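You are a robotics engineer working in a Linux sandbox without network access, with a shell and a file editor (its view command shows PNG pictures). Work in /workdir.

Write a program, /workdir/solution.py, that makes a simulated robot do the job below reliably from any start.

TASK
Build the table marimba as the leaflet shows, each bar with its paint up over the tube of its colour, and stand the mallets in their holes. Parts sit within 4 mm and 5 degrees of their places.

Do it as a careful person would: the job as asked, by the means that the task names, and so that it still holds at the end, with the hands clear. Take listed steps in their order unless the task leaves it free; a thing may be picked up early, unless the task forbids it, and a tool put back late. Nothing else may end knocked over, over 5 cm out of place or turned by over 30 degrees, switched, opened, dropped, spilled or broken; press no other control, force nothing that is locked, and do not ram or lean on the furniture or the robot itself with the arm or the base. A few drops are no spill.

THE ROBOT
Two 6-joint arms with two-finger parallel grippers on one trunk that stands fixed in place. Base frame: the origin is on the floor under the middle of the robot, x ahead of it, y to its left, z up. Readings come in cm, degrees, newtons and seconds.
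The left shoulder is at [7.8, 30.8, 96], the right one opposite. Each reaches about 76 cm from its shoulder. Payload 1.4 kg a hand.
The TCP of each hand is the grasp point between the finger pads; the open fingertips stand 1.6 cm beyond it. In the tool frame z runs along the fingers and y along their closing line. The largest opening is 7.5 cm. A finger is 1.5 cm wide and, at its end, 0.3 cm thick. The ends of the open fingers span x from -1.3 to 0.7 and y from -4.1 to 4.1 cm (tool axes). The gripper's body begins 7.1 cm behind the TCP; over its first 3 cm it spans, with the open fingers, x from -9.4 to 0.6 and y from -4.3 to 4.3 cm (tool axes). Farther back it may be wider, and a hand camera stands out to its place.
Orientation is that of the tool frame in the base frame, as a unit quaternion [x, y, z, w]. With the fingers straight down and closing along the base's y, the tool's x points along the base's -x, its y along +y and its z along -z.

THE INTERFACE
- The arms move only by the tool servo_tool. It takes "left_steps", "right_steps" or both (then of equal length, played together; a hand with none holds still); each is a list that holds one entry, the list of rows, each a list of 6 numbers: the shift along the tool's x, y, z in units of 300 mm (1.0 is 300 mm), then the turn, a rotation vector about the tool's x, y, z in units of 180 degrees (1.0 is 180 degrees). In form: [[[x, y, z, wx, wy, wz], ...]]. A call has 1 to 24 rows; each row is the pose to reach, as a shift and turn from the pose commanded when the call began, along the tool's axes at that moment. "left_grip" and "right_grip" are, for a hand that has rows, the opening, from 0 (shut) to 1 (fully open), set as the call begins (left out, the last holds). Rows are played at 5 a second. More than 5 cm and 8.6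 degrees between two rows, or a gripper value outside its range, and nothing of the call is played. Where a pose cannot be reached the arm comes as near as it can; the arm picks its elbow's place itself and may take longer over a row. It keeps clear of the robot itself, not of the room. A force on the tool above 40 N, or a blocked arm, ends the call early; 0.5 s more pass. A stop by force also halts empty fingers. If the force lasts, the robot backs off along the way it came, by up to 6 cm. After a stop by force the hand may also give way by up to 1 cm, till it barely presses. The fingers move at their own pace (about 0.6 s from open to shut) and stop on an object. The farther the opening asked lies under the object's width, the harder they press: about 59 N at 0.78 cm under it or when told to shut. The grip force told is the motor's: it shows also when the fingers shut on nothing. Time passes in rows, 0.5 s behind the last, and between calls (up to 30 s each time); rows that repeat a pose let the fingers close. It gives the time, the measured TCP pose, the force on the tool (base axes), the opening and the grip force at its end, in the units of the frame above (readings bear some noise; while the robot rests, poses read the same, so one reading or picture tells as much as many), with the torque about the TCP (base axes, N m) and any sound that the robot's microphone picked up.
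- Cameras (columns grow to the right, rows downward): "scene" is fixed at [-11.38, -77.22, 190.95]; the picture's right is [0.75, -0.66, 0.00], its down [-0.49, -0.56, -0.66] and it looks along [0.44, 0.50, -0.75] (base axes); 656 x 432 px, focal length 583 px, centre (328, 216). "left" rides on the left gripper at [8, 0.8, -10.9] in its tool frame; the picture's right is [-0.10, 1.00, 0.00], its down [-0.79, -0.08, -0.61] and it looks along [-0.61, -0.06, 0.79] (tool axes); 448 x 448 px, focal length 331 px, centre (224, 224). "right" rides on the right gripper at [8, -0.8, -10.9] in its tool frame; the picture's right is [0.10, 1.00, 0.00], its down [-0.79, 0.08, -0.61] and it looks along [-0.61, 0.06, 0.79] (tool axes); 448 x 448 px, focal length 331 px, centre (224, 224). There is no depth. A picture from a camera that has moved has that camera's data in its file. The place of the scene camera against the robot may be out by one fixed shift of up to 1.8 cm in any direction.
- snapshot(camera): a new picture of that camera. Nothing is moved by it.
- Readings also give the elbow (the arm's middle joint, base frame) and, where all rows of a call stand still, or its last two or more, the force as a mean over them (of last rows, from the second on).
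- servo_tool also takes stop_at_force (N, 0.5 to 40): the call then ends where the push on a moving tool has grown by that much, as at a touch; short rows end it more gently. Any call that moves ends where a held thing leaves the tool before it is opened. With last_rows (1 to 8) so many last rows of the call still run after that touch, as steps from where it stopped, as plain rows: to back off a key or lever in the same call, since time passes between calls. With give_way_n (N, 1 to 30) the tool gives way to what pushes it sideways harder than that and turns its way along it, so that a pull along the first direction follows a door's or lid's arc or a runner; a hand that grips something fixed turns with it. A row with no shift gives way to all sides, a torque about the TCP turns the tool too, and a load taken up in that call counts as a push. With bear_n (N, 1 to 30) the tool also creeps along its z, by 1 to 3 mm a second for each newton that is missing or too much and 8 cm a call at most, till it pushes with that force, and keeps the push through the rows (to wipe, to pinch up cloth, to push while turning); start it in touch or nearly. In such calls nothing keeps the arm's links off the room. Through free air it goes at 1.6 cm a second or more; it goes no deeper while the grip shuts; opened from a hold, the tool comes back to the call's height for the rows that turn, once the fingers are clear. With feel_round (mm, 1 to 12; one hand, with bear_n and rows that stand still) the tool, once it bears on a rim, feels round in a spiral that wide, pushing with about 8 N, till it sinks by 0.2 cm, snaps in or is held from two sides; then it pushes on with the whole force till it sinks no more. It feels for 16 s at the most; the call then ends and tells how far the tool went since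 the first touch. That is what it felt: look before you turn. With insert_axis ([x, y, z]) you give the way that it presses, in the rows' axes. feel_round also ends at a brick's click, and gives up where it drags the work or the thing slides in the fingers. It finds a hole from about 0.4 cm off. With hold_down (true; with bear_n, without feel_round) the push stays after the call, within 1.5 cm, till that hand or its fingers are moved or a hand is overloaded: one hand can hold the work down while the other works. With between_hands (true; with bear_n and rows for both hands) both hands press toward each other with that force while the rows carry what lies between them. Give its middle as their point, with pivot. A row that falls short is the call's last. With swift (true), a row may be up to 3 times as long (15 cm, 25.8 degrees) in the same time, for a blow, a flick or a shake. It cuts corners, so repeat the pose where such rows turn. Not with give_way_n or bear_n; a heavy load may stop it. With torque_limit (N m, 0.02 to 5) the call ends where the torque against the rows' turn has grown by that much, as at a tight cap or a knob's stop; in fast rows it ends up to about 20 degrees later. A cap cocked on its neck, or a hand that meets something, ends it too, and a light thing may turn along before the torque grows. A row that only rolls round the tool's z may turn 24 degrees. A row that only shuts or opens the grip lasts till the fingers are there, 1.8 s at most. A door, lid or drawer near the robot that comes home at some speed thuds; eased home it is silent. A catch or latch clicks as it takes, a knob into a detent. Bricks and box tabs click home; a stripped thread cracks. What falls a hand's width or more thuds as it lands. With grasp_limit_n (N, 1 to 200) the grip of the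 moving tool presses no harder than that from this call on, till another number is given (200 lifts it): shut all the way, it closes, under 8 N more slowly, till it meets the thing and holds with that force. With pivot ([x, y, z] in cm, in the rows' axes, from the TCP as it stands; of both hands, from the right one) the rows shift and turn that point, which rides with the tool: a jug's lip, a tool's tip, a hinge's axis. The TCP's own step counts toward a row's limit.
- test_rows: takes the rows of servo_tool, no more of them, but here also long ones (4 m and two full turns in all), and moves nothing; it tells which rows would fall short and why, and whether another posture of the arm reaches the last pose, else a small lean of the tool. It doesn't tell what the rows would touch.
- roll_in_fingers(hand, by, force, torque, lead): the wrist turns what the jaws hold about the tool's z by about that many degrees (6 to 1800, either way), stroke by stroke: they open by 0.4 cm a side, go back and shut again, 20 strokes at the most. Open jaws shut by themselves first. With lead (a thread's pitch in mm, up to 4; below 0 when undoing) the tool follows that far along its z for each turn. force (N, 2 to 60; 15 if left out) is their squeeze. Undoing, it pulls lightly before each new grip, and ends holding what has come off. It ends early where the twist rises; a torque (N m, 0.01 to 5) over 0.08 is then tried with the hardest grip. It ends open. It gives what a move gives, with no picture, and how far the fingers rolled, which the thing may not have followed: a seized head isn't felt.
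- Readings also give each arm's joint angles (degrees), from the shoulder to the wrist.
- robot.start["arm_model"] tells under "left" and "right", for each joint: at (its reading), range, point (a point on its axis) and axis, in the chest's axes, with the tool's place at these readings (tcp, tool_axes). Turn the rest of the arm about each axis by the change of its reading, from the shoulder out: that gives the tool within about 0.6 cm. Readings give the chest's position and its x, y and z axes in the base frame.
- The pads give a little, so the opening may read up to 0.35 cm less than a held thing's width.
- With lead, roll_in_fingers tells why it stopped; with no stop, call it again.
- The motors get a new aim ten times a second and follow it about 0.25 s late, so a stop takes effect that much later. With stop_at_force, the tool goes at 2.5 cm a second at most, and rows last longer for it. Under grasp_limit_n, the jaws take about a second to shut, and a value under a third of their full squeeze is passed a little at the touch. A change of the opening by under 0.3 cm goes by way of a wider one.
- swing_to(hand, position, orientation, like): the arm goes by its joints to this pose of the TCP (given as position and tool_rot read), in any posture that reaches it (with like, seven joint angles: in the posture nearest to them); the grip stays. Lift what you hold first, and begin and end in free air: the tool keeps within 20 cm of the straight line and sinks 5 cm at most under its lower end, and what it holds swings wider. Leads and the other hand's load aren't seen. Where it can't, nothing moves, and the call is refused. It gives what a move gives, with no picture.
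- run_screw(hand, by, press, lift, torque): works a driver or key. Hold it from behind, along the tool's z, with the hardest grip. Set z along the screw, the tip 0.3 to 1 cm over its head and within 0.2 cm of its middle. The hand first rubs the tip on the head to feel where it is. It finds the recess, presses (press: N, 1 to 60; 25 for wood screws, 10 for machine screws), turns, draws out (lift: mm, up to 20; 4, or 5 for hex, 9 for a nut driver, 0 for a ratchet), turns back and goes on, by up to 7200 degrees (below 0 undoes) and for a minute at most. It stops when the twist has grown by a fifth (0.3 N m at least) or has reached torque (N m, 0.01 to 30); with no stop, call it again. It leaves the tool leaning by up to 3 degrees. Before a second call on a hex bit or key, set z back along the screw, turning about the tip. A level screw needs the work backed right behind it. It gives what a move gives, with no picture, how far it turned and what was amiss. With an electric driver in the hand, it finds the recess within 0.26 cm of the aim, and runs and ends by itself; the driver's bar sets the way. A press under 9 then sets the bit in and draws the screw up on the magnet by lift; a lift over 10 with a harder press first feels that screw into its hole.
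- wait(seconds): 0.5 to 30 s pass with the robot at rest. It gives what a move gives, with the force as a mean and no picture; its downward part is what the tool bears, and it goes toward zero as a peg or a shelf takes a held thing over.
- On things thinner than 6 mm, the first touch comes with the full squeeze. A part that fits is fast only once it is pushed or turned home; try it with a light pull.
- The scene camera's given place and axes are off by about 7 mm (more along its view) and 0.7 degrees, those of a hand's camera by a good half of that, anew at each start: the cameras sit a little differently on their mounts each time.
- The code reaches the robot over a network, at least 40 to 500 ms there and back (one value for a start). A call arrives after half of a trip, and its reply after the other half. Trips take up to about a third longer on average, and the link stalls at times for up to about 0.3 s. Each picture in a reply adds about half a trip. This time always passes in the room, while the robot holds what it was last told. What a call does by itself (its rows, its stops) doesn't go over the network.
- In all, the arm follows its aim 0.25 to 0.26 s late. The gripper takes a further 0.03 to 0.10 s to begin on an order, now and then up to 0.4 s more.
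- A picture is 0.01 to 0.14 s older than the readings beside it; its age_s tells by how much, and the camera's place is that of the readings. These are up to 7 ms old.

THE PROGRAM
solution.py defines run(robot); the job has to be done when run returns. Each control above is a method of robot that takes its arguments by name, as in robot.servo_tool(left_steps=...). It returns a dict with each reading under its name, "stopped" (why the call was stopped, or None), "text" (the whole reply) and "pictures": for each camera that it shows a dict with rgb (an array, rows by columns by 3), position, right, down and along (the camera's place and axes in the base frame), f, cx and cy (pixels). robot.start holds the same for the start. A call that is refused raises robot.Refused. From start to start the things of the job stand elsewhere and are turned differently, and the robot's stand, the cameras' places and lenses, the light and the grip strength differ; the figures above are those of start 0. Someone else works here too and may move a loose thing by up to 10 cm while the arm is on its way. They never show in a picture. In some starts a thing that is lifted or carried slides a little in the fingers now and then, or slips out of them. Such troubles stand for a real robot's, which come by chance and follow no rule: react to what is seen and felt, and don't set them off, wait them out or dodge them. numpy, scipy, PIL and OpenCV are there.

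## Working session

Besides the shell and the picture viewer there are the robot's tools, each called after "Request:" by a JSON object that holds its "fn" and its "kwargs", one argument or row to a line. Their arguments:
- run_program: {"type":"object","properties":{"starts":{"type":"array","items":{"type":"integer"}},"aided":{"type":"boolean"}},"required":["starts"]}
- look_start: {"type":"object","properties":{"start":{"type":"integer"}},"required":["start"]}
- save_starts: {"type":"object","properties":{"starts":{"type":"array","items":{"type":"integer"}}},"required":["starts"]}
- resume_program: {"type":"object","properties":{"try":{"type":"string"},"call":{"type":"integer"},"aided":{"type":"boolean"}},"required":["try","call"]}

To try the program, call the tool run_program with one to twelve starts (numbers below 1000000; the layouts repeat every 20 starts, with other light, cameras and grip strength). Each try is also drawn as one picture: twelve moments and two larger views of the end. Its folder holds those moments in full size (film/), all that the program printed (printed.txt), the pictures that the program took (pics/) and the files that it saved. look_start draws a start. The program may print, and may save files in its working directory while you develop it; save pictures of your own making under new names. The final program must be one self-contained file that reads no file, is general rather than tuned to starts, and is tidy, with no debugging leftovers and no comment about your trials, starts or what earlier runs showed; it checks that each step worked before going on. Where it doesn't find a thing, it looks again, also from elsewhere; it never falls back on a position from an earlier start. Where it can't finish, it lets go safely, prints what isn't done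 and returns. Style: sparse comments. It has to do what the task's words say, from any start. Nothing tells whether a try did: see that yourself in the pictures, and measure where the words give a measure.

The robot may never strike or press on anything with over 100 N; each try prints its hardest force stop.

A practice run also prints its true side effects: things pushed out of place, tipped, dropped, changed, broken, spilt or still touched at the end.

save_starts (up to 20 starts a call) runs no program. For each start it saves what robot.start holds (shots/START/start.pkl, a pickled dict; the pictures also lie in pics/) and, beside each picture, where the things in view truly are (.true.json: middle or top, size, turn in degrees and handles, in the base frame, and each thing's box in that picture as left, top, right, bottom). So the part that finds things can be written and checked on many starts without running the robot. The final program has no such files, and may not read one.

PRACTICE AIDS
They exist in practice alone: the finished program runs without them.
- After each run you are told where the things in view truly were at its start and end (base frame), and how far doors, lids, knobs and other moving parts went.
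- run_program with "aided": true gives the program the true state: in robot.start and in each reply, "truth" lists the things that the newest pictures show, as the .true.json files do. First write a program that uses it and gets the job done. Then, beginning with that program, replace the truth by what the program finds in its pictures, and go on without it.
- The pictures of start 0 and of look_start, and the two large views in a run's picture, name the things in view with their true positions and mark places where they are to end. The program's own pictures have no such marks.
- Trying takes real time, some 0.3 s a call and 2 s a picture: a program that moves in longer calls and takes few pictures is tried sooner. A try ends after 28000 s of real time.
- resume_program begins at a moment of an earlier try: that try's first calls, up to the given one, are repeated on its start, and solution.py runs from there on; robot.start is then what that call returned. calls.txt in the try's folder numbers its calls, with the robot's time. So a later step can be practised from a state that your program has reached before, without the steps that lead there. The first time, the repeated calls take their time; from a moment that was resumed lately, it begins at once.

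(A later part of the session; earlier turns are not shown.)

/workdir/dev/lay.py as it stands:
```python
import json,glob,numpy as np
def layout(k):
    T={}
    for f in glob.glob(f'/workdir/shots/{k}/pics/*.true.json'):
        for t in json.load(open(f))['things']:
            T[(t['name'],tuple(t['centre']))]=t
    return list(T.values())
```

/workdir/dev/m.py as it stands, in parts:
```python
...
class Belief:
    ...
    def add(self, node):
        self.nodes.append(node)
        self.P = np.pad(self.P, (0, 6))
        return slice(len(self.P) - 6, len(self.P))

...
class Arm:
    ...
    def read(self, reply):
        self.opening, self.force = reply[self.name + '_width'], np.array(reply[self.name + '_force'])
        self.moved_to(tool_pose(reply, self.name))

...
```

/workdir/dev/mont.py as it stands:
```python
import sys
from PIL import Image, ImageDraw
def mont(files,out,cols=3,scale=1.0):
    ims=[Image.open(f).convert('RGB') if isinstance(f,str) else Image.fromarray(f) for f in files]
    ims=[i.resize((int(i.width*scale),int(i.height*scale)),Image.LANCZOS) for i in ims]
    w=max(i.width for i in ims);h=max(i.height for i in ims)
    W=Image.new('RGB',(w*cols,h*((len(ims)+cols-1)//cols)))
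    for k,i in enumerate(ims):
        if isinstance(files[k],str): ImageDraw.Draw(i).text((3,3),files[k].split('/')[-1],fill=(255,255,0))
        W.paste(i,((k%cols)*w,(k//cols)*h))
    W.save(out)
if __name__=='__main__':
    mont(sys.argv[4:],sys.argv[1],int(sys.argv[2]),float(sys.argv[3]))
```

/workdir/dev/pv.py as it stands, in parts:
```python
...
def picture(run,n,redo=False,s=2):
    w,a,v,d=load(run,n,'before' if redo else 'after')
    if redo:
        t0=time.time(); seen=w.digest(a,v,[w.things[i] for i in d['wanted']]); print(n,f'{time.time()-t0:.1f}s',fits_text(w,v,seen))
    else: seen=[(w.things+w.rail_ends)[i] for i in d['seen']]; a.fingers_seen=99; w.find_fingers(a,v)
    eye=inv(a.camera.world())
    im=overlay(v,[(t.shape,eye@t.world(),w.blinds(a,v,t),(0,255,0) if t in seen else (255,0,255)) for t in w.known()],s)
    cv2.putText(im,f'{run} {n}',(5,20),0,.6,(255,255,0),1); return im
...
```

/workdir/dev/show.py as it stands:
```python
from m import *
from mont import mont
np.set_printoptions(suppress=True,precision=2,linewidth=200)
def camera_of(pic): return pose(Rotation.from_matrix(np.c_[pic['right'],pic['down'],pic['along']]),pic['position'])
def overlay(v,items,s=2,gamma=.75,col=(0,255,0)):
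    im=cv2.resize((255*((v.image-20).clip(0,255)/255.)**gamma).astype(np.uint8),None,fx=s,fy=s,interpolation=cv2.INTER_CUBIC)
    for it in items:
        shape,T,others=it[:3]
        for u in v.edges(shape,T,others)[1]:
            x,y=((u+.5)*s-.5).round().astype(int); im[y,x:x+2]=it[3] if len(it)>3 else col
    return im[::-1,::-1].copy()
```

Request:
{"fn": "run_program", "kwargs": {
  "starts": [0,5,8]
}}

```text
start 0: the program ran to its end; ended at 42 s after 25 calls; force stops 0; side effects: none; picture: runs/015_start0/film.png
truly, at the start (base frame, cm): marimba frame middle [63.3, -0.7, 80.5], turned -99.0 degrees; pin rail middle [44.7, -1.2, 76.2], turned -94.0 degrees; marimba mallet middle [38.4, 13.9, 76.6], turned -3.0 degrees; pin rail middle [49.2, -1.0, 76.2], turned -90.0 degrees; marimba mallet middle [37.8, -10.4, 76.6], turned -5.0 degrees; red-rimmed bamboo tube middle [45.0, 32.7, 78.2], turned -89.0 degrees; red-tipped marimba bar middle [64.4, 35.8, 74.9], turned 2.0 degrees; orange-rimmed bamboo tube middle [44.0, 25.2, 77.8], turned -90.0 degrees; orange-tipped marimba bar middle [72.7, -38.0, 74.9], turned 9.0 degrees; yellow-rimmed bamboo tube middle [44.0, -38.4, 77.4], turned -90.0 degrees; yellow-tipped marimba bar middle [50.6, 35.3, 74.9], turned 1.0 degrees; green-rimmed bamboo tube middle [42.5, 48.1, 77.2], turned -69.0 degrees; green-tipped marimba bar middle [72.1, 34.0, 74.9], turned -10.0 degrees; teal-rimmed bamboo tube middle [38.6, -26.9, 76.9], turned -80.0 degrees; teal-tipped marimba bar middle [50.4, -34.3, 74.9], turned 3.0 degrees; blue-rimmed bamboo tube middle [39.2, 30.8, 76.6], turned -90.0 degrees
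truly, at the end (base frame, cm): marimba frame middle [63.3, -0.7, 80.5], turned -99.0 degrees; pin rail middle [44.7, -1.2, 76.2], turned -94.0 degrees; marimba mallet middle [38.4, 13.9, 76.6], turned -3.0 degrees; pin rail middle [49.2, -1.0, 76.2], turned -90.0 degrees; marimba mallet middle [37.8, -10.4, 76.6], turned -5.0 degrees; red-rimmed bamboo tube middle [45.0, 32.7, 78.2], turned -89.0 degrees; red-tipped marimba bar middle [64.4, 35.8, 74.9], turned 2.0 degrees; orange-rimmed bamboo tube middle [44.0, 25.2, 77.8], turned -90.0 degrees; orange-tipped marimba bar middle [72.7, -38.0, 74.9], turned 9.0 degrees; yellow-rimmed bamboo tube middle [44.0, -38.4, 77.4], turned -90.0 degrees; yellow-tipped marimba bar middle [50.6, 35.3, 74.9], turned 1.0 degrees; green-rimmed bamboo tube middle [42.5, 48.1, 77.2], turned -69.0 degrees; green-tipped marimba bar middle [72.1, 34.0, 74.9], turned -10.0 degrees; teal-rimmed bamboo tube middle [38.6, -26.9, 76.9], turned -80.0 degrees; teal-tipped marimba bar middle [50.4, -34.3, 74.9], turned 3.0 degrees; blue-tipped marimba bar middle [64.6, -40.8, 74.9], turned 5.0 degrees
missing []
lf.watch(plan.arm, thing)
    ~~~~~~~~~~^^^^^^^^^^^^^^^^^
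  File "solution.py", line 1152, in watch
    raise Trouble(f'the {thing.name} is not in sight')
<run_path>.Trouble: the rail is not in sight

start 5: the program ran to its end; ended at 272 s after 272 calls; force stops 0; side effects: marimba rail rear is still touched; picture: runs/015_start5/film.png
truly, at the start (base frame, cm): marimba frame middle [63.2, 6.4, 80.5], turned -94.0 degrees; pin rail middle [44.7, 10.2, 76.2], turned -93.0 degrees; marimba mallet middle [37.6, 19.0, 76.6], turned 5.0 degrees; pin rail middle [50.9, 8.6, 76.2], turned -90.0 degrees; marimba mallet middle [36.2, -3.9, 76.6], turned 0.0 degrees; red-rimmed bamboo tube middle [44.0, 46.4, 78.2], turned -90.0 degrees; red-tipped marimba bar middle [64.2, 44.0, 74.9], turned 4.0 degrees; orange-rimmed bamboo tube middle [45.0, 36.5, 77.8], turned -90.0 degrees; orange-tipped marimba bar middle [72.0, -29.6, 74.9], turned -2.0 degrees; yellow-rimmed bamboo tube middle [45.1, -31.1, 77.4], turned -73.0 degrees; yellow-tipped marimba bar middle [51.3, 41.4, 74.9], turned -1.0 degrees; green-rimmed bamboo tube middle [45.5, 54.2, 77.2], turned -95.0 degrees; green-tipped marimba bar middle [73.3, 48.2, 74.9], turned 10.0 degrees; teal-rimmed bamboo tube middle [47.2, -16.9, 76.9], turned -63.0 degrees; teal-tipped marimba bar middle [51.0, -30.1, 74.9], turned 0.0 degrees; blue-rimmed bamboo tube middle [38.4, 33.2, 76.6], turned -109.0 degrees
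truly, at the end (base frame, cm): marimba frame middle [63.2, 6.4, 80.5], turned -94.0 degrees; pin rail middle [67.7, 6.1, 87.4], turned -97.0 degrees; marimba mallet middle [37.6, 19.0, 76.6], turned 5.0 degrees; pin rail middle [59.0, 6.8, 88.6], turned -90.0 degrees; marimba mallet middle [36.2, -3.9, 76.6], turned 0.0 degrees; red-rimmed bamboo tube middle [44.0, 46.4, 78.2], turned -90.0 degrees; red-tipped marimba bar middle [64.2, 44.0, 74.9], turned 4.0 degrees; orange-rimmed bamboo tube middle [45.0, 36.5, 77.8], turned -90.0 degrees; orange-tipped marimba bar middle [72.0, -29.6, 74.9], turned -2.0 degrees; yellow-rimmed bamboo tube middle [45.1, -31.1, 77.4], turned -73.0 degrees; yellow-tipped marimba bar middle [51.3, 41.4, 74.9], turned -1.0 degrees; green-rimmed bamboo tube middle [45.5, 54.2, 77.2], turned -95.0 degrees; green-tipped marimba bar middle [73.3, 48.2, 74.9], turned 10.0 degrees; teal-rimmed bamboo tube middle [47.2, -16.9, 76.9], turned -63.0 degrees; teal-tipped marimba bar middle [51.0, -30.1, 74.9], turned 0.0 degrees; blue-rimmed bamboo tube middle [38.4, 33.2, 76.6], turned -109.0 degrees
missing []
self.insert(arms, seat)
    ~~~~~~~~~~~^^^^^^^^^^^^
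  File "solution.py", line 1214, in insert
    raise Trouble(f'the {arms[0].held.name} does not go in')
<run_path>.Trouble: the rail does not go in

start 8: the program ran to its end; ended at 327 s after 250 calls; force stops 0; side effects: none; picture: runs/015_start8/film.png
truly, at the start (base frame, cm): marimba frame middle [57.8, 11.9, 80.5], turned -92.0 degrees; pin rail middle [41.1, 14.2, 76.2], turned -90.0 degrees; marimba mallet middle [33.8, 24.9, 76.6], turned 10.0 degrees; pin rail middle [44.9, 14.7, 76.2], turned -91.0 degrees; marimba mallet middle [34.1, 1.4, 76.6], turned 8.0 degrees; red-rimmed bamboo tube middle [39.7, 52.4, 78.2], turned -91.0 degrees; red-tipped marimba bar middle [59.2, 50.8, 74.9], turned 0.0 degrees; orange-rimmed bamboo tube middle [36.3, 38.6, 77.8], turned -77.0 degrees; orange-tipped marimba bar middle [76.4, -19.7, 74.9], turned 0.0 degrees; yellow-rimmed bamboo tube middle [37.1, -23.4, 77.4], turned -84.0 degrees; yellow-tipped marimba bar middle [46.3, 50.5, 74.9], turned 5.0 degrees; green-rimmed bamboo tube middle [38.4, 63.1, 77.2], turned -119.0 degrees; green-tipped marimba bar middle [67.0, 52.4, 74.9], turned -12.0 degrees; teal-rimmed bamboo tube middle [34.1, -11.8, 76.9], turned -91.0 degrees; teal-tipped marimba bar middle [45.7, -20.2, 74.9], turned 8.0 degrees; blue-rimmed bamboo tube middle [34.7, 46.2, 76.6], turned -109.0 degrees
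truly, at the end (base frame, cm): marimba frame middle [57.8, 11.9, 80.5], turned -92.0 degrees; pin rail middle [53.3, 12.1, 87.4], turned -90.0 degrees; marimba mallet middle [33.8, 24.9, 76.6], turned 10.0 degrees; pin rail middle [62.2, 11.7, 87.4], turned -95.0 degrees; marimba mallet middle [56.9, -8.1, 90.9], turned 34.0 degrees; red-rimmed bamboo tube middle [39.7, 52.4, 78.2], turned -91.0 degrees; red-tipped marimba bar middle [59.2, 50.8, 74.9], turned 0.0 degrees; orange-rimmed bamboo tube middle [36.3, 38.6, 77.8], turned -77.0 degrees; orange-tipped marimba bar middle [76.4, -19.7, 74.9], turned 0.0 degrees; yellow-rimmed bamboo tube middle [37.1, -23.4, 77.4], turned -84.0 degrees; yellow-tipped marimba bar middle [58.0, 18.5, 88.0], turned -93.0 degrees; green-rimmed bamboo tube middle [38.4, 63.1, 77.2], turned -119.0 degrees; green-tipped marimba bar middle [67.0, 52.4, 74.9], turned -12.0 degrees; teal-rimmed bamboo tube middle [34.1, -11.8, 76.9], turned -91.0 degrees; teal-tipped marimba bar middle [57.6, 9.8, 88.0], turned 88.0 degrees; blue-rimmed bamboo tube middle [34.7, 46.2, 76.6], turned -109.0 degrees
missing []
^^^^^^^^^^^^^^^^^^^^^^^^^^^^^^^^^^^^^^^^^^^^^^^^^^^
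  File "solution.py", line 981, in travel
    raise Trouble(f'no free way for the {arm.name} arm')
<run_path>.Trouble: no free way for the left arm
```

```bash
cd /workdir/runs; for d in 015_*; do echo == $d; grep -E "PLAN|STOPO|DOWN|WIGG|DEEP|hover|RESULT|>>|Trouble:" $d/log.txt | sed 's/np.float64//g; s/array//g' | cut -c1-200; done
```

```text
== 015_start0
[19 t=33] RAILPLANS [((48.90323457841376), [((0.7876941817065163), (54.999999999999986)), ((1.09050813229173), (40.0))]), ((44.38478221496327), [((0.7879790566015054), (54.999999999999986)), ((1.08981
<run_path>.Trouble: the rail is not in sight
== 015_start5
[44 t=78] RAILPLANS [((50.00474969190063), [((0.6514780180167788), (43.0)), ((0.9873946636359827), (46.00000000000003))]), ((43.747461037311254), [((1.0878433701769128), (46.00000000000003)), ((1.0126
[66 t=104]   hover 1.0 [ 0.12 -0.05  2.14 -0.34 -0.02  2.04]
[69 t=106]   hover 0.6 [-0.03 -0.05  1.62 -0.51 -0.02  1.52]
[72 t=108]   hover 0.5 [ 0.04 -0.02  1.62 -0.47  0.01  1.53]
[75 t=110]   hover 0.5 [ 0.08 -0.06  1.55 -0.38 -0.03  1.47]
[78 t=112]   hover 0.5 [-0.02 -0.15  1.53 -0.5  -0.1   1.63]
[81 t=115]   DOWN rail 0 [ 0.03  0.   -0.88 -0.06  0.04 -0.91] [([-0.6,  1.3,  0.1]), ([1.5, 0.4, 0.3])]
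[82 t=116]   DEEP [0.11 0.01 0.08 0.07 0.07 0.17] [([-4.1,  2.2,  3.1]), ([ 2.4, -0.2,  0.4])]
[86 t=120] RESULT rail [-0.    0.01  0.16 -0.01 -0.38 -0.15]
[86 t=120] RAILPLANS [((50.05724321326769), [((1.18096450475908), (31.0)), ((1.135047265623142), (34.00000000000003))])]
[107 t=142]   hover 1.0 [-0.45 -0.06  2.11 -0.11 -0.03  2.21]
[110 t=144]   hover 0.6 [-0.36 -0.08  1.8  -0.2  -0.09  1.88]
[113 t=146]   hover 0.5 [-0.35 -0.15  1.68 -0.12 -0.15  1.88]
[116 t=148]   hover 0.5 [-0.32 -0.13  1.68 -0.08 -0.15  1.83]
[119 t=150]   hover 0.5 [-0.32 -0.03  1.72  0.09 -0.04  1.79]
[122 t=153]   DOWN rail 0 [-0.24 -0.12 -0.12  0.1  -0.16  0.18] [([0.3, 0.8, 2.4]), ([-0.1,  0.2,  3.9])]
[125 t=156]   WIGGLE [-0.03 -0.1  -0.23  0.17 -0.17  0.21] [([1.7, 0.4, 2.2]), ([-2.5, -0.9,  0.6])]
[128 t=158]   hover 1.0 [-0.64 -0.03  2.   -0.09 -0.08  1.91]
[131 t=160]   hover 0.6 [-0.48 -0.09  1.94  0.09 -0.15  2.02]
[134 t=162]   hover 0.5 [-0.43 -0.06  1.85 -0.   -0.13  1.91]
[137 t=164]   hover 0.5 [-0.43 -0.13  1.72 -0.03 -0.2   1.92]
[140 t=166]   hover 0.5 [-0.32 -0.06  1.83 -0.08 -0.13  1.8 ]
[143 t=169]   DOWN rail 1 [-0.07 -0.01 -0.33  0.06 -0.11  0.26] [([-0.4, -0.3,  1.1]), ([-1.6, -0.3,  4.9])]
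[146 t=173]   WIGGLE [ 0.01 -0.05 -0.4   0.15 -0.14  0.25] [([-0.6,  0. ,  0.8]), ([-2.1, -0.5,  3. ])]
[149 t=175]   hover 1.0 [-0.49 -0.15  1.81 -0.16 -0.24  1.91]
[152 t=177]   hover 0.6 [-0.45 -0.12  1.87 -0.02 -0.2   1.85]
[155 t=178]   hover 0.5 [-0.5  -0.05  1.72 -0.11 -0.14  1.67]
[158 t=180]   hover 0.5 [-0.55 -0.11  1.61 -0.14 -0.2   1.68]
[161 t=182]   hover 0.5 [-0.68 -0.05  1.68  0.04 -0.11  1.72]
[164 t=186]   DOWN rail 2 [ 0.02 -0.03 -0.46  0.1  -0.15  0.28] [([-0.5,  0.4,  1.9]), ([-1. ,  0.3,  5.1])]
[167 t=189]   WIGGLE [-0.   -0.05 -0.33  0.11 -0.17  0.28] [([0.4, 0.4, 1.6]), ([0.6, 0.8, 0.3])]
[170 t=191]   hover 1.0 [-0.45 -0.07  2.39  0.03 -0.16  2.13]
[173 t=193]   hover 0.6 [-0.39 -0.05  1.99 -0.05 -0.15  1.82]
[176 t=195]   hover 0.5 [-0.31  0.03  1.67 -0.14 -0.09  1.68]
[179 t=197]   hover 0.5 [-0.36  0.    1.71 -0.09 -0.12  1.79]
[182 t=199]   hover 0.5 [-0.31 -0.03  1.75 -0.08 -0.16  1.79]
[185 t=202]   DOWN rail 3 [ 0.07 -0.02 -0.22  0.16 -0.15  0.27] [([-2.4,  1.9,  3.8]), ([0.1, 1.8, 6.2])]
[188 t=206]   WIGGLE [-0.   -0.05 -0.3   0.18 -0.18  0.28] [([-0.1,  1. ,  1.5]), ([2.2, 0.7, 2.1])]
[191 t=208]   hover 1.0 [-0.59 -0.08  1.91 -0.05 -0.2   2.02]
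[194 t=210]   hover 0.6 [-0.5  -0.06  1.92 -0.05 -0.18  2.01]
[197 t=212]   hover 0.5 [-0.34  0.    1.82 -0.04 -0.13  1.85]
[200 t=214]   hover 0.5 [-0.33  0.    1.74 -0.03 -0.13  1.84]
[203 t=215]   hover 0.5 [-0.38 -0.03  1.75 -0.06 -0.17  1.87]
[206 t=218]   DOWN rail 4 [-0.05 -0.05 -0.32  0.18 -0.19  0.27] [([ 0.6, -0.1,  1.4]), ([-0.1,  0.1,  5.8])]
[209 t=222]   WIGGLE [ 0.06 -0.08 -0.15  0.2  -0.23  0.29] [([-0.6, -0.2,  1. ]), ([0.6, 0. , 2. ])]
[212 t=224]   hover 1.0 [-0.41 -0.05  2.1  -0.12 -0.19  2.05]
[215 t=226]   hover 0.6 [-0.36  0.05  2.01 -0.06 -0.09  1.94]
[218 t=228]   hover 0.5 [-0.31  0.11  1.81 -0.06 -0.04  1.71]
[221 t=230]   hover 0.5 [-0.39  0.08  1.63 -0.17 -0.08  1.7 ]
[224 t=232]   hover 0.5 [-0.27 -0.02  1.55 -0.07 -0.17  1.7 ]
[227 t=235]   DOWN rail 5 [-0.11 -0.09 -0.23  0.05 -0.25  0.3 ] [([-0.4,  1.5,  2.2]), ([-0.7,  0.3,  7.1])]
[230 t=239]   WIGGLE [-0.06 -0.07 -0.24  0.14 -0.23  0.3 ] [([-0.4,  0.2,  0.4]), ([ 0.9,  0.4, -0.4])]
[233 t=241]   hover 1.0 [-0.45  0.03  2.06 -0.18 -0.13  2.09]
[236 t=243]   hover 0.6 [-0.28  0.01  1.92  0.07 -0.15  1.84]
[239 t=245]   hover 0.5 [-0.31 -0.09  1.77 -0.04 -0.25  1.81]
[242 t=247]   hover 0.5 [-0.34 -0.03  1.76  0.02 -0.17  1.77]
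[245 t=248]   hover 0.5 [-0.32 -0.05  1.71 -0.05 -0.2   1.81]
[248 t=252]   DOWN rail 6 [-0.04 -0.01 -0.16  0.04 -0.19  0.28] [([-3.1,  2.3,  4.4]), ([-0.1, -0.2,  7. ])]
[251 t=255]   WIGGLE [-0.05 -0.06 -0.14  0.01 -0.23  0.31] [([ 2.3, -0.4,  0.5]), ([-0.6, -0.2,  1.1])]
[254 t=257]   hover 1.0 [-0.43 -0.08  2.06 -0.25 -0.26  2.2 ]
[257 t=259]   hover 0.6 [-0.05  0.14  2.18  0.06 -0.05  2.09]
[260 t=261]   hover 0.5 [ 0.01  0.    1.75 -0.2  -0.21  1.78]
[263 t=263]   hover 0.5 [-0.09  0.03  1.73 -0.13 -0.17  1.7 ]
[266 t=265]   hover 0.5 [-0.2   0.1   1.83 -0.17 -0.09  1.74]
[269 t=268]   DOWN rail 7 [-0.06  0.12 -0.1  -0.07 -0.1   0.28] [([-3.2,  0.2,  5.1]), ([-0.5,  0.6,  6.5])]
[272 t=272]   WIGGLE [-0.09  0.09 -0.11 -0.01 -0.12  0.27] [([1.3, 0.3, 0.9]), ([-1.8, -0.6,  0.8])]
<run_path>.Trouble: the rail does not go in
== 015_start8
[20 t=37] RAILPLANS [((44.82905751057974), [((1.1703624311833296), (34.00000000000003)), ((1.0327957466036333), (43.0))]), ((41.06819589607035), [((1.1702731058125857), (34.00000000000003)), ((1.03045
[41 t=66]   hover 1.0 [ 0.26 -0.12  2.53 -0.11 -0.08  2.51]
[44 t=68]   hover 0.6 [-0.16 -0.17  1.82 -0.3  -0.11  1.96]
[47 t=70]   hover 0.5 [-0.19 -0.03  1.92 -0.3   0.01  1.86]
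[50 t=72]   hover 0.5 [-0.12 -0.07  1.82 -0.14 -0.03  1.88]
[53 t=75]   hover 0.5 [-0.1  -0.02  1.8  -0.16  0.02  1.78]
[56 t=78]   DOWN rail 0 [-0.08 -0.08 -0.82 -0.12 -0.04 -0.7 ] [([-0.1,  0.2,  1.4]), ([ 0.1,  0.9, -0.5])]
[57 t=80]   DEEP [-0.03 -0.05  0.16 -0.07  0.03  0.16] [([-0.8,  1.5,  2.8]), ([-0.7,  0. ,  3.9])]
[61 t=84] RESULT rail [-0.04 -0.05  0.19 -0.01  1.39 -0.04]
[61 t=84] RAILPLANS [((41.154717491817145), [((1.1881825675166144), (31.0)), ((1.1400755837898489), (31.0))])]
[82 t=110]   hover 1.0 [-0.03 -0.13  2.38 -0.05 -0.07  2.32]
[85 t=113]   hover 0.6 [-0.16 -0.09  1.78 -0.16 -0.04  1.77]
[88 t=115]   hover 0.5 [-0.35 -0.07  1.65 -0.18 -0.01  1.64]
[91 t=117]   hover 0.5 [-0.31 -0.04  1.76 -0.14  0.03  1.63]
[94 t=120]   hover 0.5 [-0.31 -0.04  1.86 -0.01  0.04  1.81]
[97 t=123]   DOWN rail 0 [-0.03 -0.11 -0.24  0.22 -0.03  0.03] [([-1.7,  1.2,  3.2]), ([0.1, 1.1, 6. ])]
[100 t=127]   WIGGLE [-0.04 -0.07 -0.26  0.22 -0.01  0.06] [([ 0.2, -0.6,  0.9]), ([-1.9, -1. ,  2. ])]
[103 t=129]   hover 1.0 [-0.46 -0.18  1.93 -0.07 -0.11  2.08]
[106 t=132]   hover 0.6 [-0.34 -0.15  1.98 -0.04 -0.1   2.09]
[109 t=134]   hover 0.5 [-0.32 -0.17  1.48 -0.24 -0.12  1.56]
[112 t=136]   hover 0.5 [-0.21 -0.09  1.73 -0.02 -0.04  1.65]
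[115 t=139]   hover 0.5 [-0.32 -0.06  1.75  0.01 -0.    1.7 ]
[118 t=142]   DOWN rail 1 [ 0.   -0.06 -0.51  0.11 -0.01  0.04] [([-0.7, -0.4,  2.4]), ([0.6, 0.1, 6. ])]
[121 t=146]   WIGGLE [-0.08 -0.06 -0.5   0.11 -0.01  0.05] [([ 1.3, -0.3,  1.5]), ([-1.9, -0.6, -0.1])]
[124 t=149]   hover 1.0 [-0.34 -0.16  2.31 -0.19 -0.11  2.44]
[127 t=151]   hover 0.6 [-0.12 -0.13  2.28 -0.05 -0.08  2.35]
[130 t=154]   hover 0.5 [-0.11 -0.16  1.88 -0.16 -0.11  1.95]
[133 t=156]   hover 0.5 [-0.38 -0.05  1.8  -0.13  0.    1.87]
[136 t=158]   hover 0.5 [-0.22 -0.07  1.8  -0.14 -0.02  1.8 ]
[139 t=162]   DOWN rail 2 [-0.11 -0.06 -0.46 -0.18 -0.03 -0.63] [([-0.5,  0.8, -0.4]), ([0.4, 0.8, 0. ])]
[140 t=164]   DEEP [-0.02 -0.05  0.19 -0.11 -0.02  0.21] [([-0.4,  2.1,  1.9]), ([-0.3,  0. ,  2.9])]
[144 t=167] RESULT rail [-0.06 -0.03  0.19 -0.02  2.15 -0.01]
[144 t=167] PLAN yellow bar 0.9732386670717109 left tilt 25.0 here [ 0.94 -7.78] there [ 0.99 -2.42]
[160 t=197]   hover 1.0 [-0.19 -0.13  3.08 -0.19 -0.19  2.96]
[162 t=199]   hover 0.6 [-0.08 -0.04  2.9  -0.08 -0.08  2.83]
[164 t=202]   DOWN yellow bar 0 [ 0.08  0.09 -0.73  0.08  0.1  -0.8 ] [([-0.4,  0.1,  0.1])]
[165 t=204]   DEEP [-0.03  0.06  0.68 -0.03  0.11  0.66] [([ 3.2,  0.7, -0.7])]
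[168 t=206] RESULT yellow bar [ 0.08 -0.    0.26  0.22 -0.12 -0.2 ]
[168 t=206] PLAN teal bar 0.9120556690024844 left tilt 45.0 here [0.97 0.95] there [0.98 0.26]
[182 t=229]   hover 1.0 [-0.31  0.01  2.61 -0.31  0.05  2.75]
[184 t=231]   hover 0.6 [-0.3   0.02  2.49 -0.3   0.05  2.61]
[186 t=233]   hover 0.5 [-0.32  0.04  2.49 -0.32  0.06  2.61]
[188 t=234]   hover 0.5 [-0.3   0.04  2.49 -0.3   0.07  2.6 ]
[190 t=236]   hover 0.5 [-0.31  0.06  2.49 -0.31  0.08  2.6 ]
[192 t=239]   DOWN teal bar 0 [ 0.05  0.07 -0.86  0.05  0.09 -0.82] [([ 0.5, -1.1,  0. ])]
[193 t=241]   DEEP [0.03 0.13 0.88 0.03 0.07 0.87] [([ 0.6, -0.6,  0.6])]
[196 t=244] RESULT teal bar [-0.04  0.02  0.24 -0.08  0.02  0.06]
[196 t=244] PLAN white bar 0.9506071906216677 right tilt 40.0 here [-0.91  0.95] there [0.96 0.97]
[212 t=273]   hover 1.0 [-0.26  0.    3.16 -0.26 -0.    3.1 ]
[214 t=274]   hover 0.6 [-0.07 -0.17  3.11 -0.07 -0.2   3.08]
[216 t=276]   hover 0.5 [-0.22 -0.25  2.35 -0.22 -0.27  2.26]
[218 t=278]   hover 0.5 [-0.13 -0.1   2.27 -0.13 -0.1   2.2 ]
[220 t=280]   hover 0.5 [-0.1   0.11  2.57 -0.1   0.1   2.54]
[222 t=282]   DOWN white bar 0 [ 0.02  0.02 -0.68  0.02  0.03 -0.66] [([-0.7,  0.6, -0.4])]
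[223 t=284]   DEEP [-0.02  0.05  0.83 -0.02  0.02  0.8 ] [([ 0.1,  0.1, -0.3])]
[226 t=287] RESULT white bar [ 0.01  0.04  0.19 -0.09  0.05 -0.21]
[226 t=287] PLAN mallet 0.7260762654648502 left tilt 88.0 here [ 0.79 -0.35] there [1. 1.]
[242 t=316]   hover 1.0 [-0.02 -0.04  3.61]
[244 t=318]   hover 0.6 [0.03 0.1  3.64]
[246 t=321]   DOWN mallet 0 [-0.02 -0.12 -0.62] [([0.2, 0.8, 0. ])]
[247 t=323]   DEEP [-0.04  0.05 -0.01] [([-1.8,  0.8,  0.4])]
[250 t=326] RESULT mallet [ 0.02  0.05 -0.89 -0.32  0.26 -0.  ]
[250 t=326] PLAN mallet 0.6915301800637683 left tilt 88.0 here [ 0.74 -4.52] there [ 1.   -1.51]
    self.travel(plan.arm, self.hover(plan.arm, thing.world() @ plan.hold, 5), OPENINGS[thing.kind])
<run_path>.Trouble: no free way for the left arm
```

```bash
cd /workdir/dev; grep -n "PIC" ../runs/015_start5/log.txt | awk -F'] ' '{print}' | sed -n '62,75p' | cut -c1-260; grep PIC ../runs/015_start0/log.txt | tail -2 | cut -c1-400
```

```text
171:[112 t=146] PIC 61 left at [57.07 22.56 90.81] corr [0.09 0.02 0.08 0.05 0.05 0.01] 0.1s +frame 394 e0.81 c0.8/0.9/18 s4 | +rail 194 e0.73 c0.9/0.9/12 s0 | +rail 228 e0.75 c0.9/0.7/12 s1 | +red bar 51 e0.83 c1.0/1.0/5 s0 | +green bar 45 e0.86 c1.0/1.0/4 s2
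172:[113 t=146] PIC 62 right at [57.49 -8.27 90.77] corr [-0.03  0.01 -0.07  0.01 -0.04 -0.  ] 0.1s +frame 332 e0.94 c0.8/1.0/13 s2 | +rail 191 e0.73 c0.3/-0.3/11 s1 | +rail 208 e0.87 c0.6/0.3/14 s0 | +blue bar 36 e0.82 c1.0/1.0/3 s0 | +orange bar 103 e0.90 c0
176:[115 t=148] PIC 63 left at [57.11 22.59 90.8 ] corr [-0.09 -0.04 -0.06  0.03 -0.03  0.01] 0.1s +frame 401 e0.81 c0.8/0.9/18 s3 | +rail 195 e0.72 c1.0/1.0/12 s0 | +rail 229 e0.82 c0.8/0.6/12 s1 | +red bar 48 e0.88 c1.0/1.0/5 s0 | +green bar 42 e0.82 c1.0/1.
177:[116 t=148] PIC 64 right at [57.54 -8.27 90.72] corr [-0.03 -0.01 -0.01  0.02 -0.04  0.01] 0.1s +frame 331 e0.92 c0.9/1.0/13 s1 | +rail 191 e0.71 c0.4/-0.2/11 s1 | +rail 214 e0.86 c0.5/0.1/14 s0 | +blue bar 34 e0.85 c1.0/1.0/2 s0 | +orange bar 101 e0.89 c0
181:[118 t=150] PIC 65 left at [57.12 22.68 90.84] corr [ 0.09  0.03  0.11 -0.01  0.06 -0.04] 0.1s +frame 395 e0.84 c0.8/0.9/18 s4 | +rail 195 e0.75 c1.0/0.9/12 s0 | +rail 229 e0.80 c0.9/0.8/12 s1 | +red bar 48 e0.78 c1.0/1.0/5 s0 | +green bar 46 e0.74 c1.0/1.
182:[119 t=150] PIC 66 right at [57.72 -8.15 90.67] corr [ 0.01  0.04  0.03 -0.01 -0.01  0.01] 0.1s +frame 334 e0.92 c0.9/0.5/12 s1 | +rail 191 e0.69 c0.4/-0.1/11 s0 | +rail 214 e0.86 c0.5/0.2/14 s0 | +blue bar 30 e0.87 c1.0/1.0/2 s0 | +orange bar 100 e0.89 c0
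186:[121 t=153] PIC 67 left at [57.19 22.62 90.42] corr [-0.12  0.04 -0.15  0.02 -0.09  0.01] 0.1s +frame 374 e0.85 c0.8/0.9/18 s6 | +rail 196 e0.69 c1.0/1.0/12 s0 | +rail 226 e0.83 c0.9/0.7/12 s1 | +red bar 47 e0.79 c1.0/1.0/5 s0 | +green bar 39 e0.79 c1.0/1.
187:[122 t=153] PIC 68 right at [57.74 -8.25 90.42] corr [-0.02 -0.01 -0.07  0.01 -0.05 -0.07] 0.1s +frame 319 e0.91 c0.7/0.8/13 s2 | +rail 192 e0.76 c0.4/-0.2/11 s1 | +rail 225 e0.82 c0.4/-0.0/14 s0 | +blue bar 30 e0.87 c1.0/1.0/2 s0 | +orange bar 100 e0.88 c
191:[124 t=156] PIC 69 left at [57.32 22.64 90.31] corr [ 0.05  0.03  0.1  -0.03 -0.01  0.  ] 0.1s +frame 354 e0.85 c0.8/0.9/17 s2 | +rail 197 e0.71 c1.0/1.0/12 s0 | +rail 227 e0.83 c0.7/0.5/12 s1 | +red bar 41 e0.88 c1.0/1.0/4 s0 | +green bar 35 e0.75 c1.0/1.
192:[125 t=156] PIC 70 right at [57.82 -8.23 90.42] corr [ 0.02  0.01 -0.02 -0.   -0.02 -0.06] 0.1s +frame 315 e0.94 c0.8/0.5/11 s1 | +rail 194 e0.76 c0.4/-0.2/11 s1 | +rail 220 e0.80 c0.4/0.0/14 s1 | +blue bar 25 e0.83 c1.0/1.0/2 s0 | +orange bar 100 e0.88 c0
196:[127 t=158] PIC 71 left at [56.83 22.69 91.1 ] corr [ 0.06 -0.02  0.07 -0.01  0.09  0.01] 0.1s +frame 407 e0.81 c0.8/0.8/18 s1 | +rail 197 e0.73 c0.8/0.7/12 s0 | +rail 239 e0.79 c0.8/0.6/12 s0 | +red bar 45 e0.81 c1.0/1.0/4 s0 | +green bar 45 e0.85 c1.0/1.
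197:[128 t=158] PIC 72 right at [57.63 -8.17 90.77] corr [ 0.03  0.01  0.07 -0.02  0.06  0.03] 0.1s +frame 352 e0.89 c0.7/0.5/13 s0 | +rail 193 e0.72 c0.4/-0.1/11 s0 | +rail 231 e0.85 c0.5/0.2/14 s0 | +blue bar 29 e0.93 c1.0/1.0/2 s0 | +orange bar 97 e0.89 c0.
201:[130 t=160] PIC 73 left at [56.95 22.66 91.05] corr [ 0.02  0.01 -0.02 -0.09  0.02  0.01] 0.1s +frame 405 e0.83 c0.7/0.7/17 s0 | +rail 196 e0.70 c0.7/0.4/12 s1 | +rail 245 e0.78 c0.7/0.3/13 s1 | +red bar 39 e0.87 c1.0/1.0/3 s0 | +green bar 39 e0.83 c1.0/1.
202:[131 t=160] PIC 74 right at [57.79 -8.21 90.86] corr [ 0.08  0.01  0.07 -0.01  0.1  -0.02] 0.1s +frame 360 e0.91 c0.9/0.5/12 s3 | +rail 198 e0.77 c0.4/-0.2/11 s0 | +rail 215 e0.86 c0.6/0.3/14 s1 | +blue bar 26 e0.96 c1.0/1.0/2 s0 | +orange bar 99 e0.89 c0.
[23 t=40] PIC 12 right at [ 42.81 -17.18  82.69] corr [-0.04 -0.11  0.01  0.22  0.16 -0.52] 0.2s +frame 361 e0.89 c0.6/0.8/19 s4 | +rail 216 e0.60 c1.0/1.0/12 s4 | +rail 255 e0.65 c0.9/0.7/13 s2 | +teal bar 92 e0.79 c1.0/1.0/6 s3 | +white bar 77 e0.63 c0.9/1.0/7 s2 | +blue bar 68 e0.89 c0.9/1.0/7 s4 | +orange bar 112 e0.90 c-0.2/-0.1/14 s4
[25 t=42] PIC 13 left at [44.64 13.56 79.9 ] corr [ 0.14  0.06 -0.22  0.1  -0.01  0.02] 0.3s +frame 346 e0.59 c0.8/0.4/24 s8 | +mallet 64 e0.56 c0.7/0.0/6 s2 | +rest 81 e0.57 c0.2/0.2/3 s8 | -rail 154 e0.44 c0.5/0.1/11 s4 | +rail 171 e0.51 c0.2/-0.0/13 s4 | +yellow bar 33 e0.73 c0.0/0.0/2 s2 | +purple bar 63 e0.85 c0.4/0.4/6 s0 | +red bar 81 e0.95 c-0.4/-0.8/9 s0 | +green bar 93 e0.81 c-0.3/-1.0/1
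```

```bash
cd /workdir/dev; python pv.py 015_start5 67 68 015_start0 12 13
```

```text
(no output)
```

View /workdir/tmp/a.png

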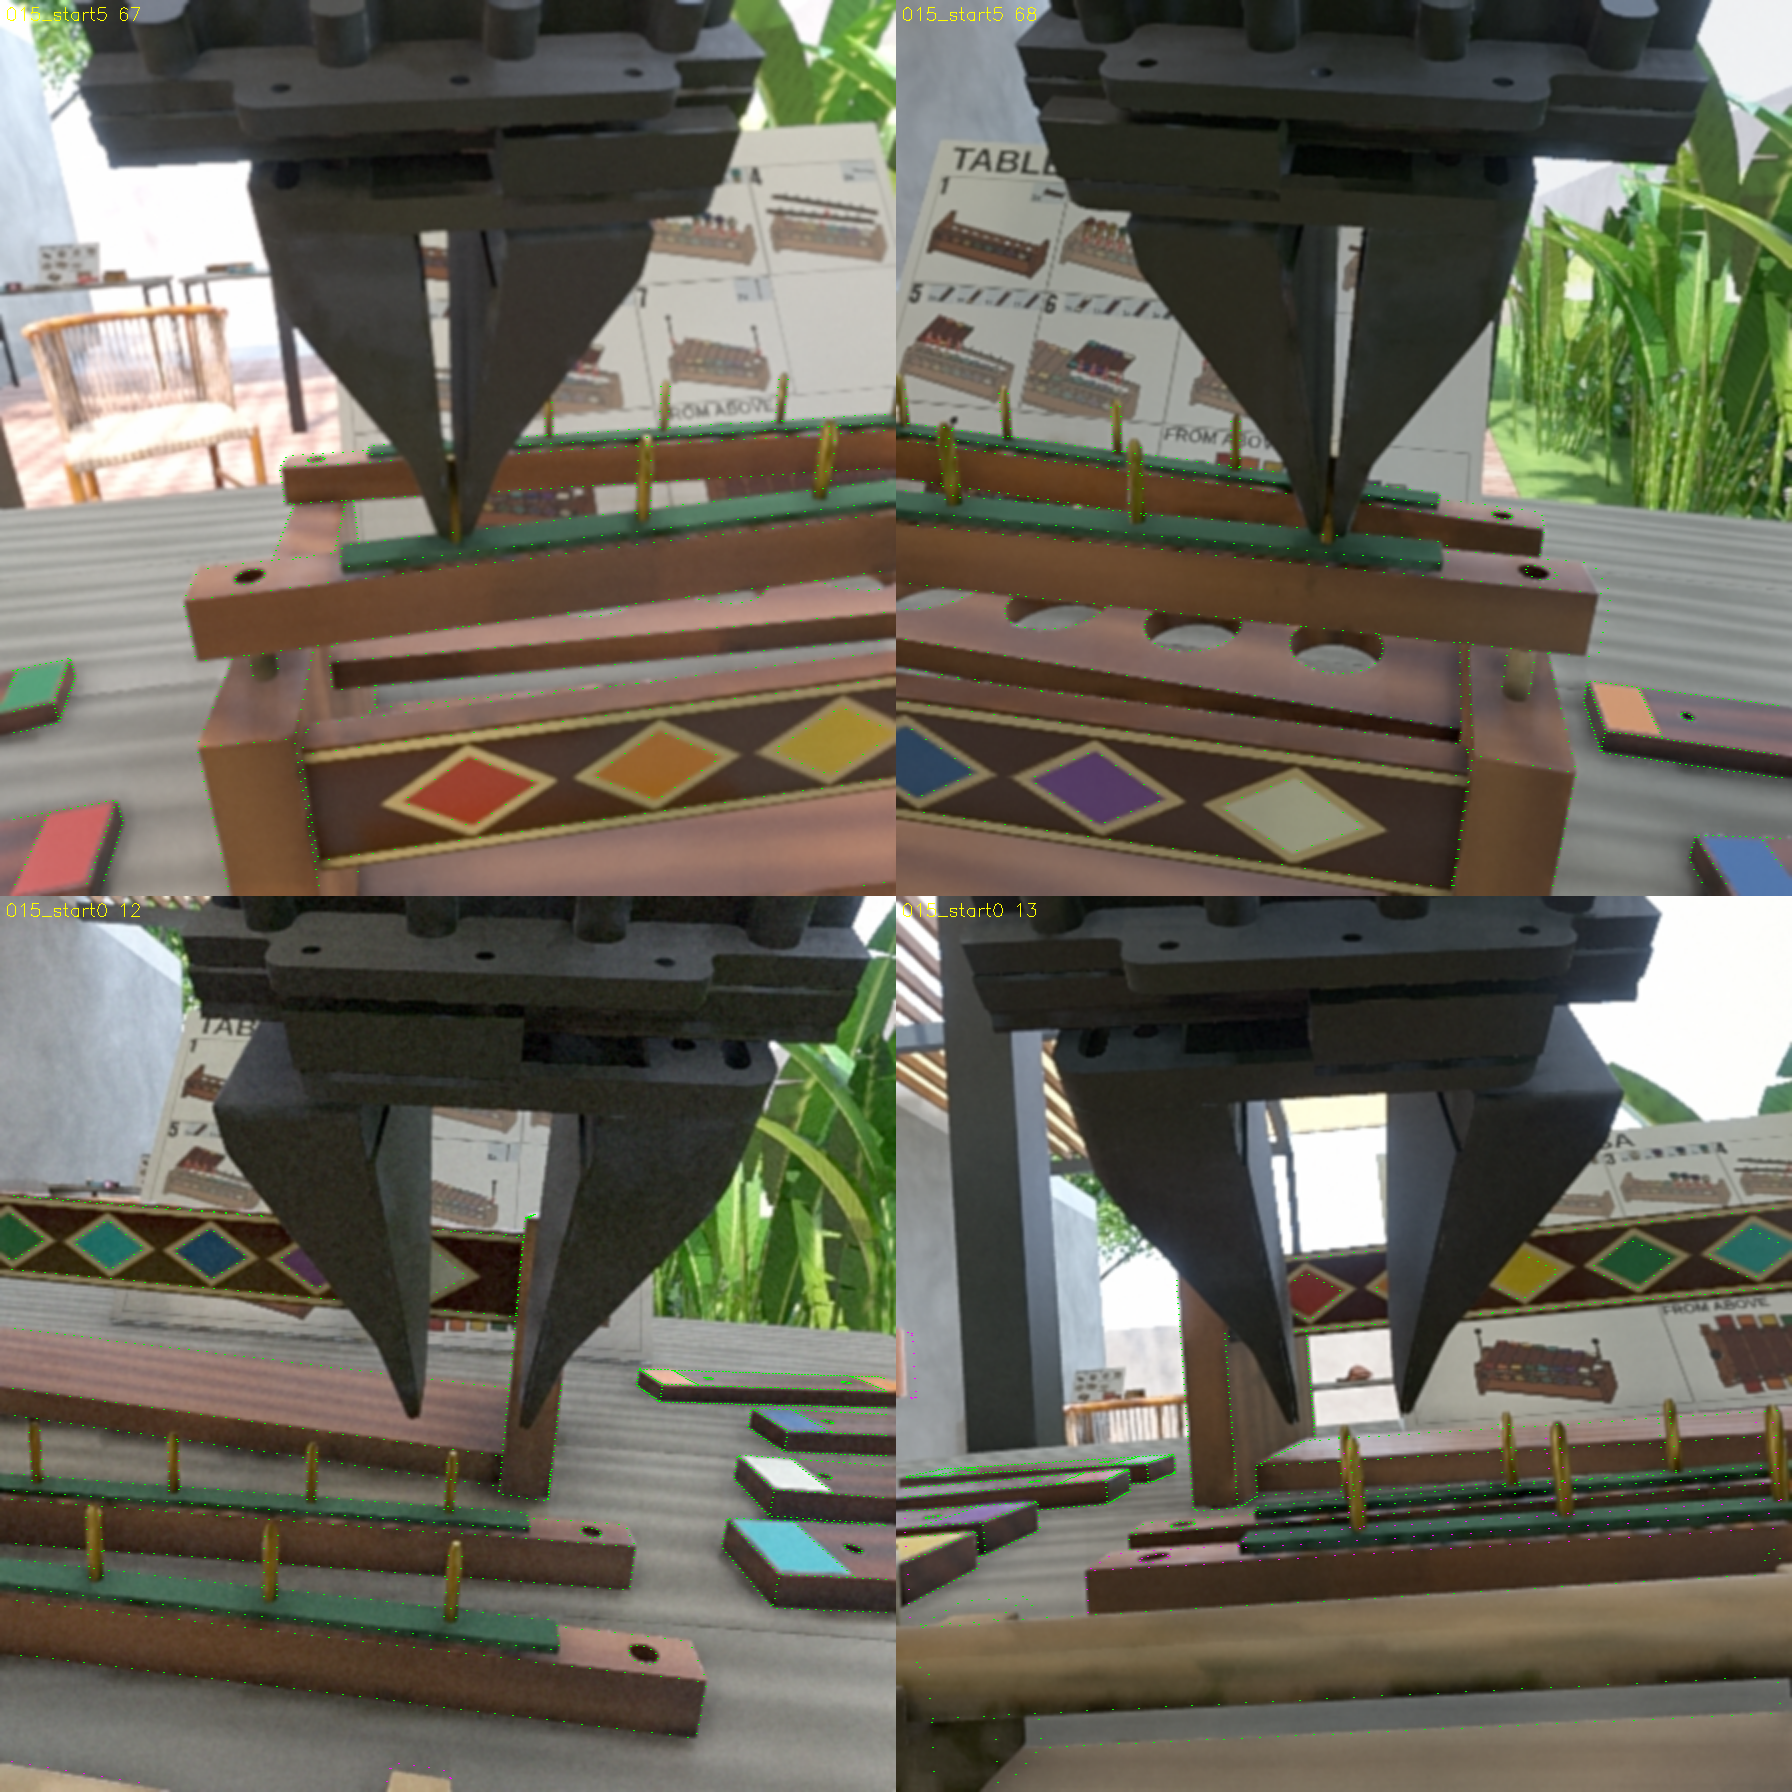

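```bash
cd /workdir/dev; python - <<'EOF'
from lay import layout
seen=set()
for k in range(20):
    for t in layout(k):
        if t['name'] not in seen and (k==0 or 'purple' in t['name'] or 'white' in t['name']): seen.add(t['name']); print(t['name'],t['size'],t['centre'][2])
EOF
cat > zoom.py <<'EOF'
exec(open('/workdir/dev/pv.py').read().split("if __name__")[0])
run,n,x0,y0,x1,y1=sys.argv[1],*map(int,sys.argv[2:7])
s=max(2,int(1300/(x1-x0)))
im=picture(run,n,'-r' in sys.argv,s)[y0*s:y1*s,x0*s:x1*s]
cv2.imwrite('/workdir/tmp/a.png',np.ascontiguousarray(im[...,::-1]))
EOF
cat mont.py show.py | head -40; python zoom.py 015_start5 68 90 200 380 448
```

```text
marimba frame [42.0, 15.3, 12.4] 80.5
pin rail [42.6, 1.4, 3.9] 76.2
marimba mallet [2.5, 2.4, 18.8] 76.6
red-rimmed bamboo tube [3.9, 3.9, 7.9] 78.2
red-tipped marimba bar [3.6, 19.0, 1.2] 74.9
orange-rimmed bamboo tube [3.9, 3.9, 7.0] 77.8
orange-tipped marimba bar [3.6, 18.2, 1.2] 74.9
yellow-rimmed bamboo tube [3.9, 3.9, 6.2] 77.4
yellow-tipped marimba bar [3.6, 17.4, 1.2] 74.9
green-rimmed bamboo tube [3.9, 3.9, 5.9] 77.2
green-tipped marimba bar [3.6, 16.6, 1.2] 74.9
teal-rimmed bamboo tube [3.9, 3.9, 5.2] 76.9
teal-tipped marimba bar [3.6, 15.8, 1.2] 74.9
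blue-rimmed bamboo tube [3.9, 3.9, 4.7] 76.6
import sys
from PIL import Image, ImageDraw
def mont(files,out,cols=3,scale=1.0):
    ims=[Image.open(f).convert('RGB') if isinstance(f,str) else Image.fromarray(f) for f in files]
    ims=[i.resize((int(i.width*scale),int(i.height*scale)),Image.LANCZOS) for i in ims]
    w=max(i.width for i in ims);h=max(i.height for i in ims)
    W=Image.new('RGB',(w*cols,h*((len(ims)+cols-1)//cols)))
    for k,i in enumerate(ims):
        if isinstance(files[k],str): ImageDraw.Draw(i).text((3,3),files[k].split('/')[-1],fill=(255,255,0))
        W.paste(i,((k%cols)*w,(k//cols)*h))
    W.save(out)
if __name__=='__main__':
    mont(sys.argv[4:],sys.argv[1],int(sys.argv[2]),float(sys.argv[3]))
from m import *
from mont import mont
np.set_printoptions(suppress=True,precision=2,linewidth=200)
def camera_of(pic): return pose(Rotation.from_matrix(np.c_[pic['right'],pic['down'],pic['along']]),pic['position'])
def overlay(v,items,s=2,gamma=.75,col=(0,255,0)):
    im=cv2.resize((255*((v.image-20).clip(0,255)/255.)**gamma).astype(np.uint8),None,fx=s,fy=s,interpolation=cv2.INTER_CUBIC)
    for it in items:
        shape,T,others=it[:3]
        for u in v.edges(shape,T,others)[1]:
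            x,y=((u+.5)*s-.5).round().astype(int); im[y,x:x+2]=it[3] if len(it)>3 else col
    return im[::-1,::-1].copy()
```

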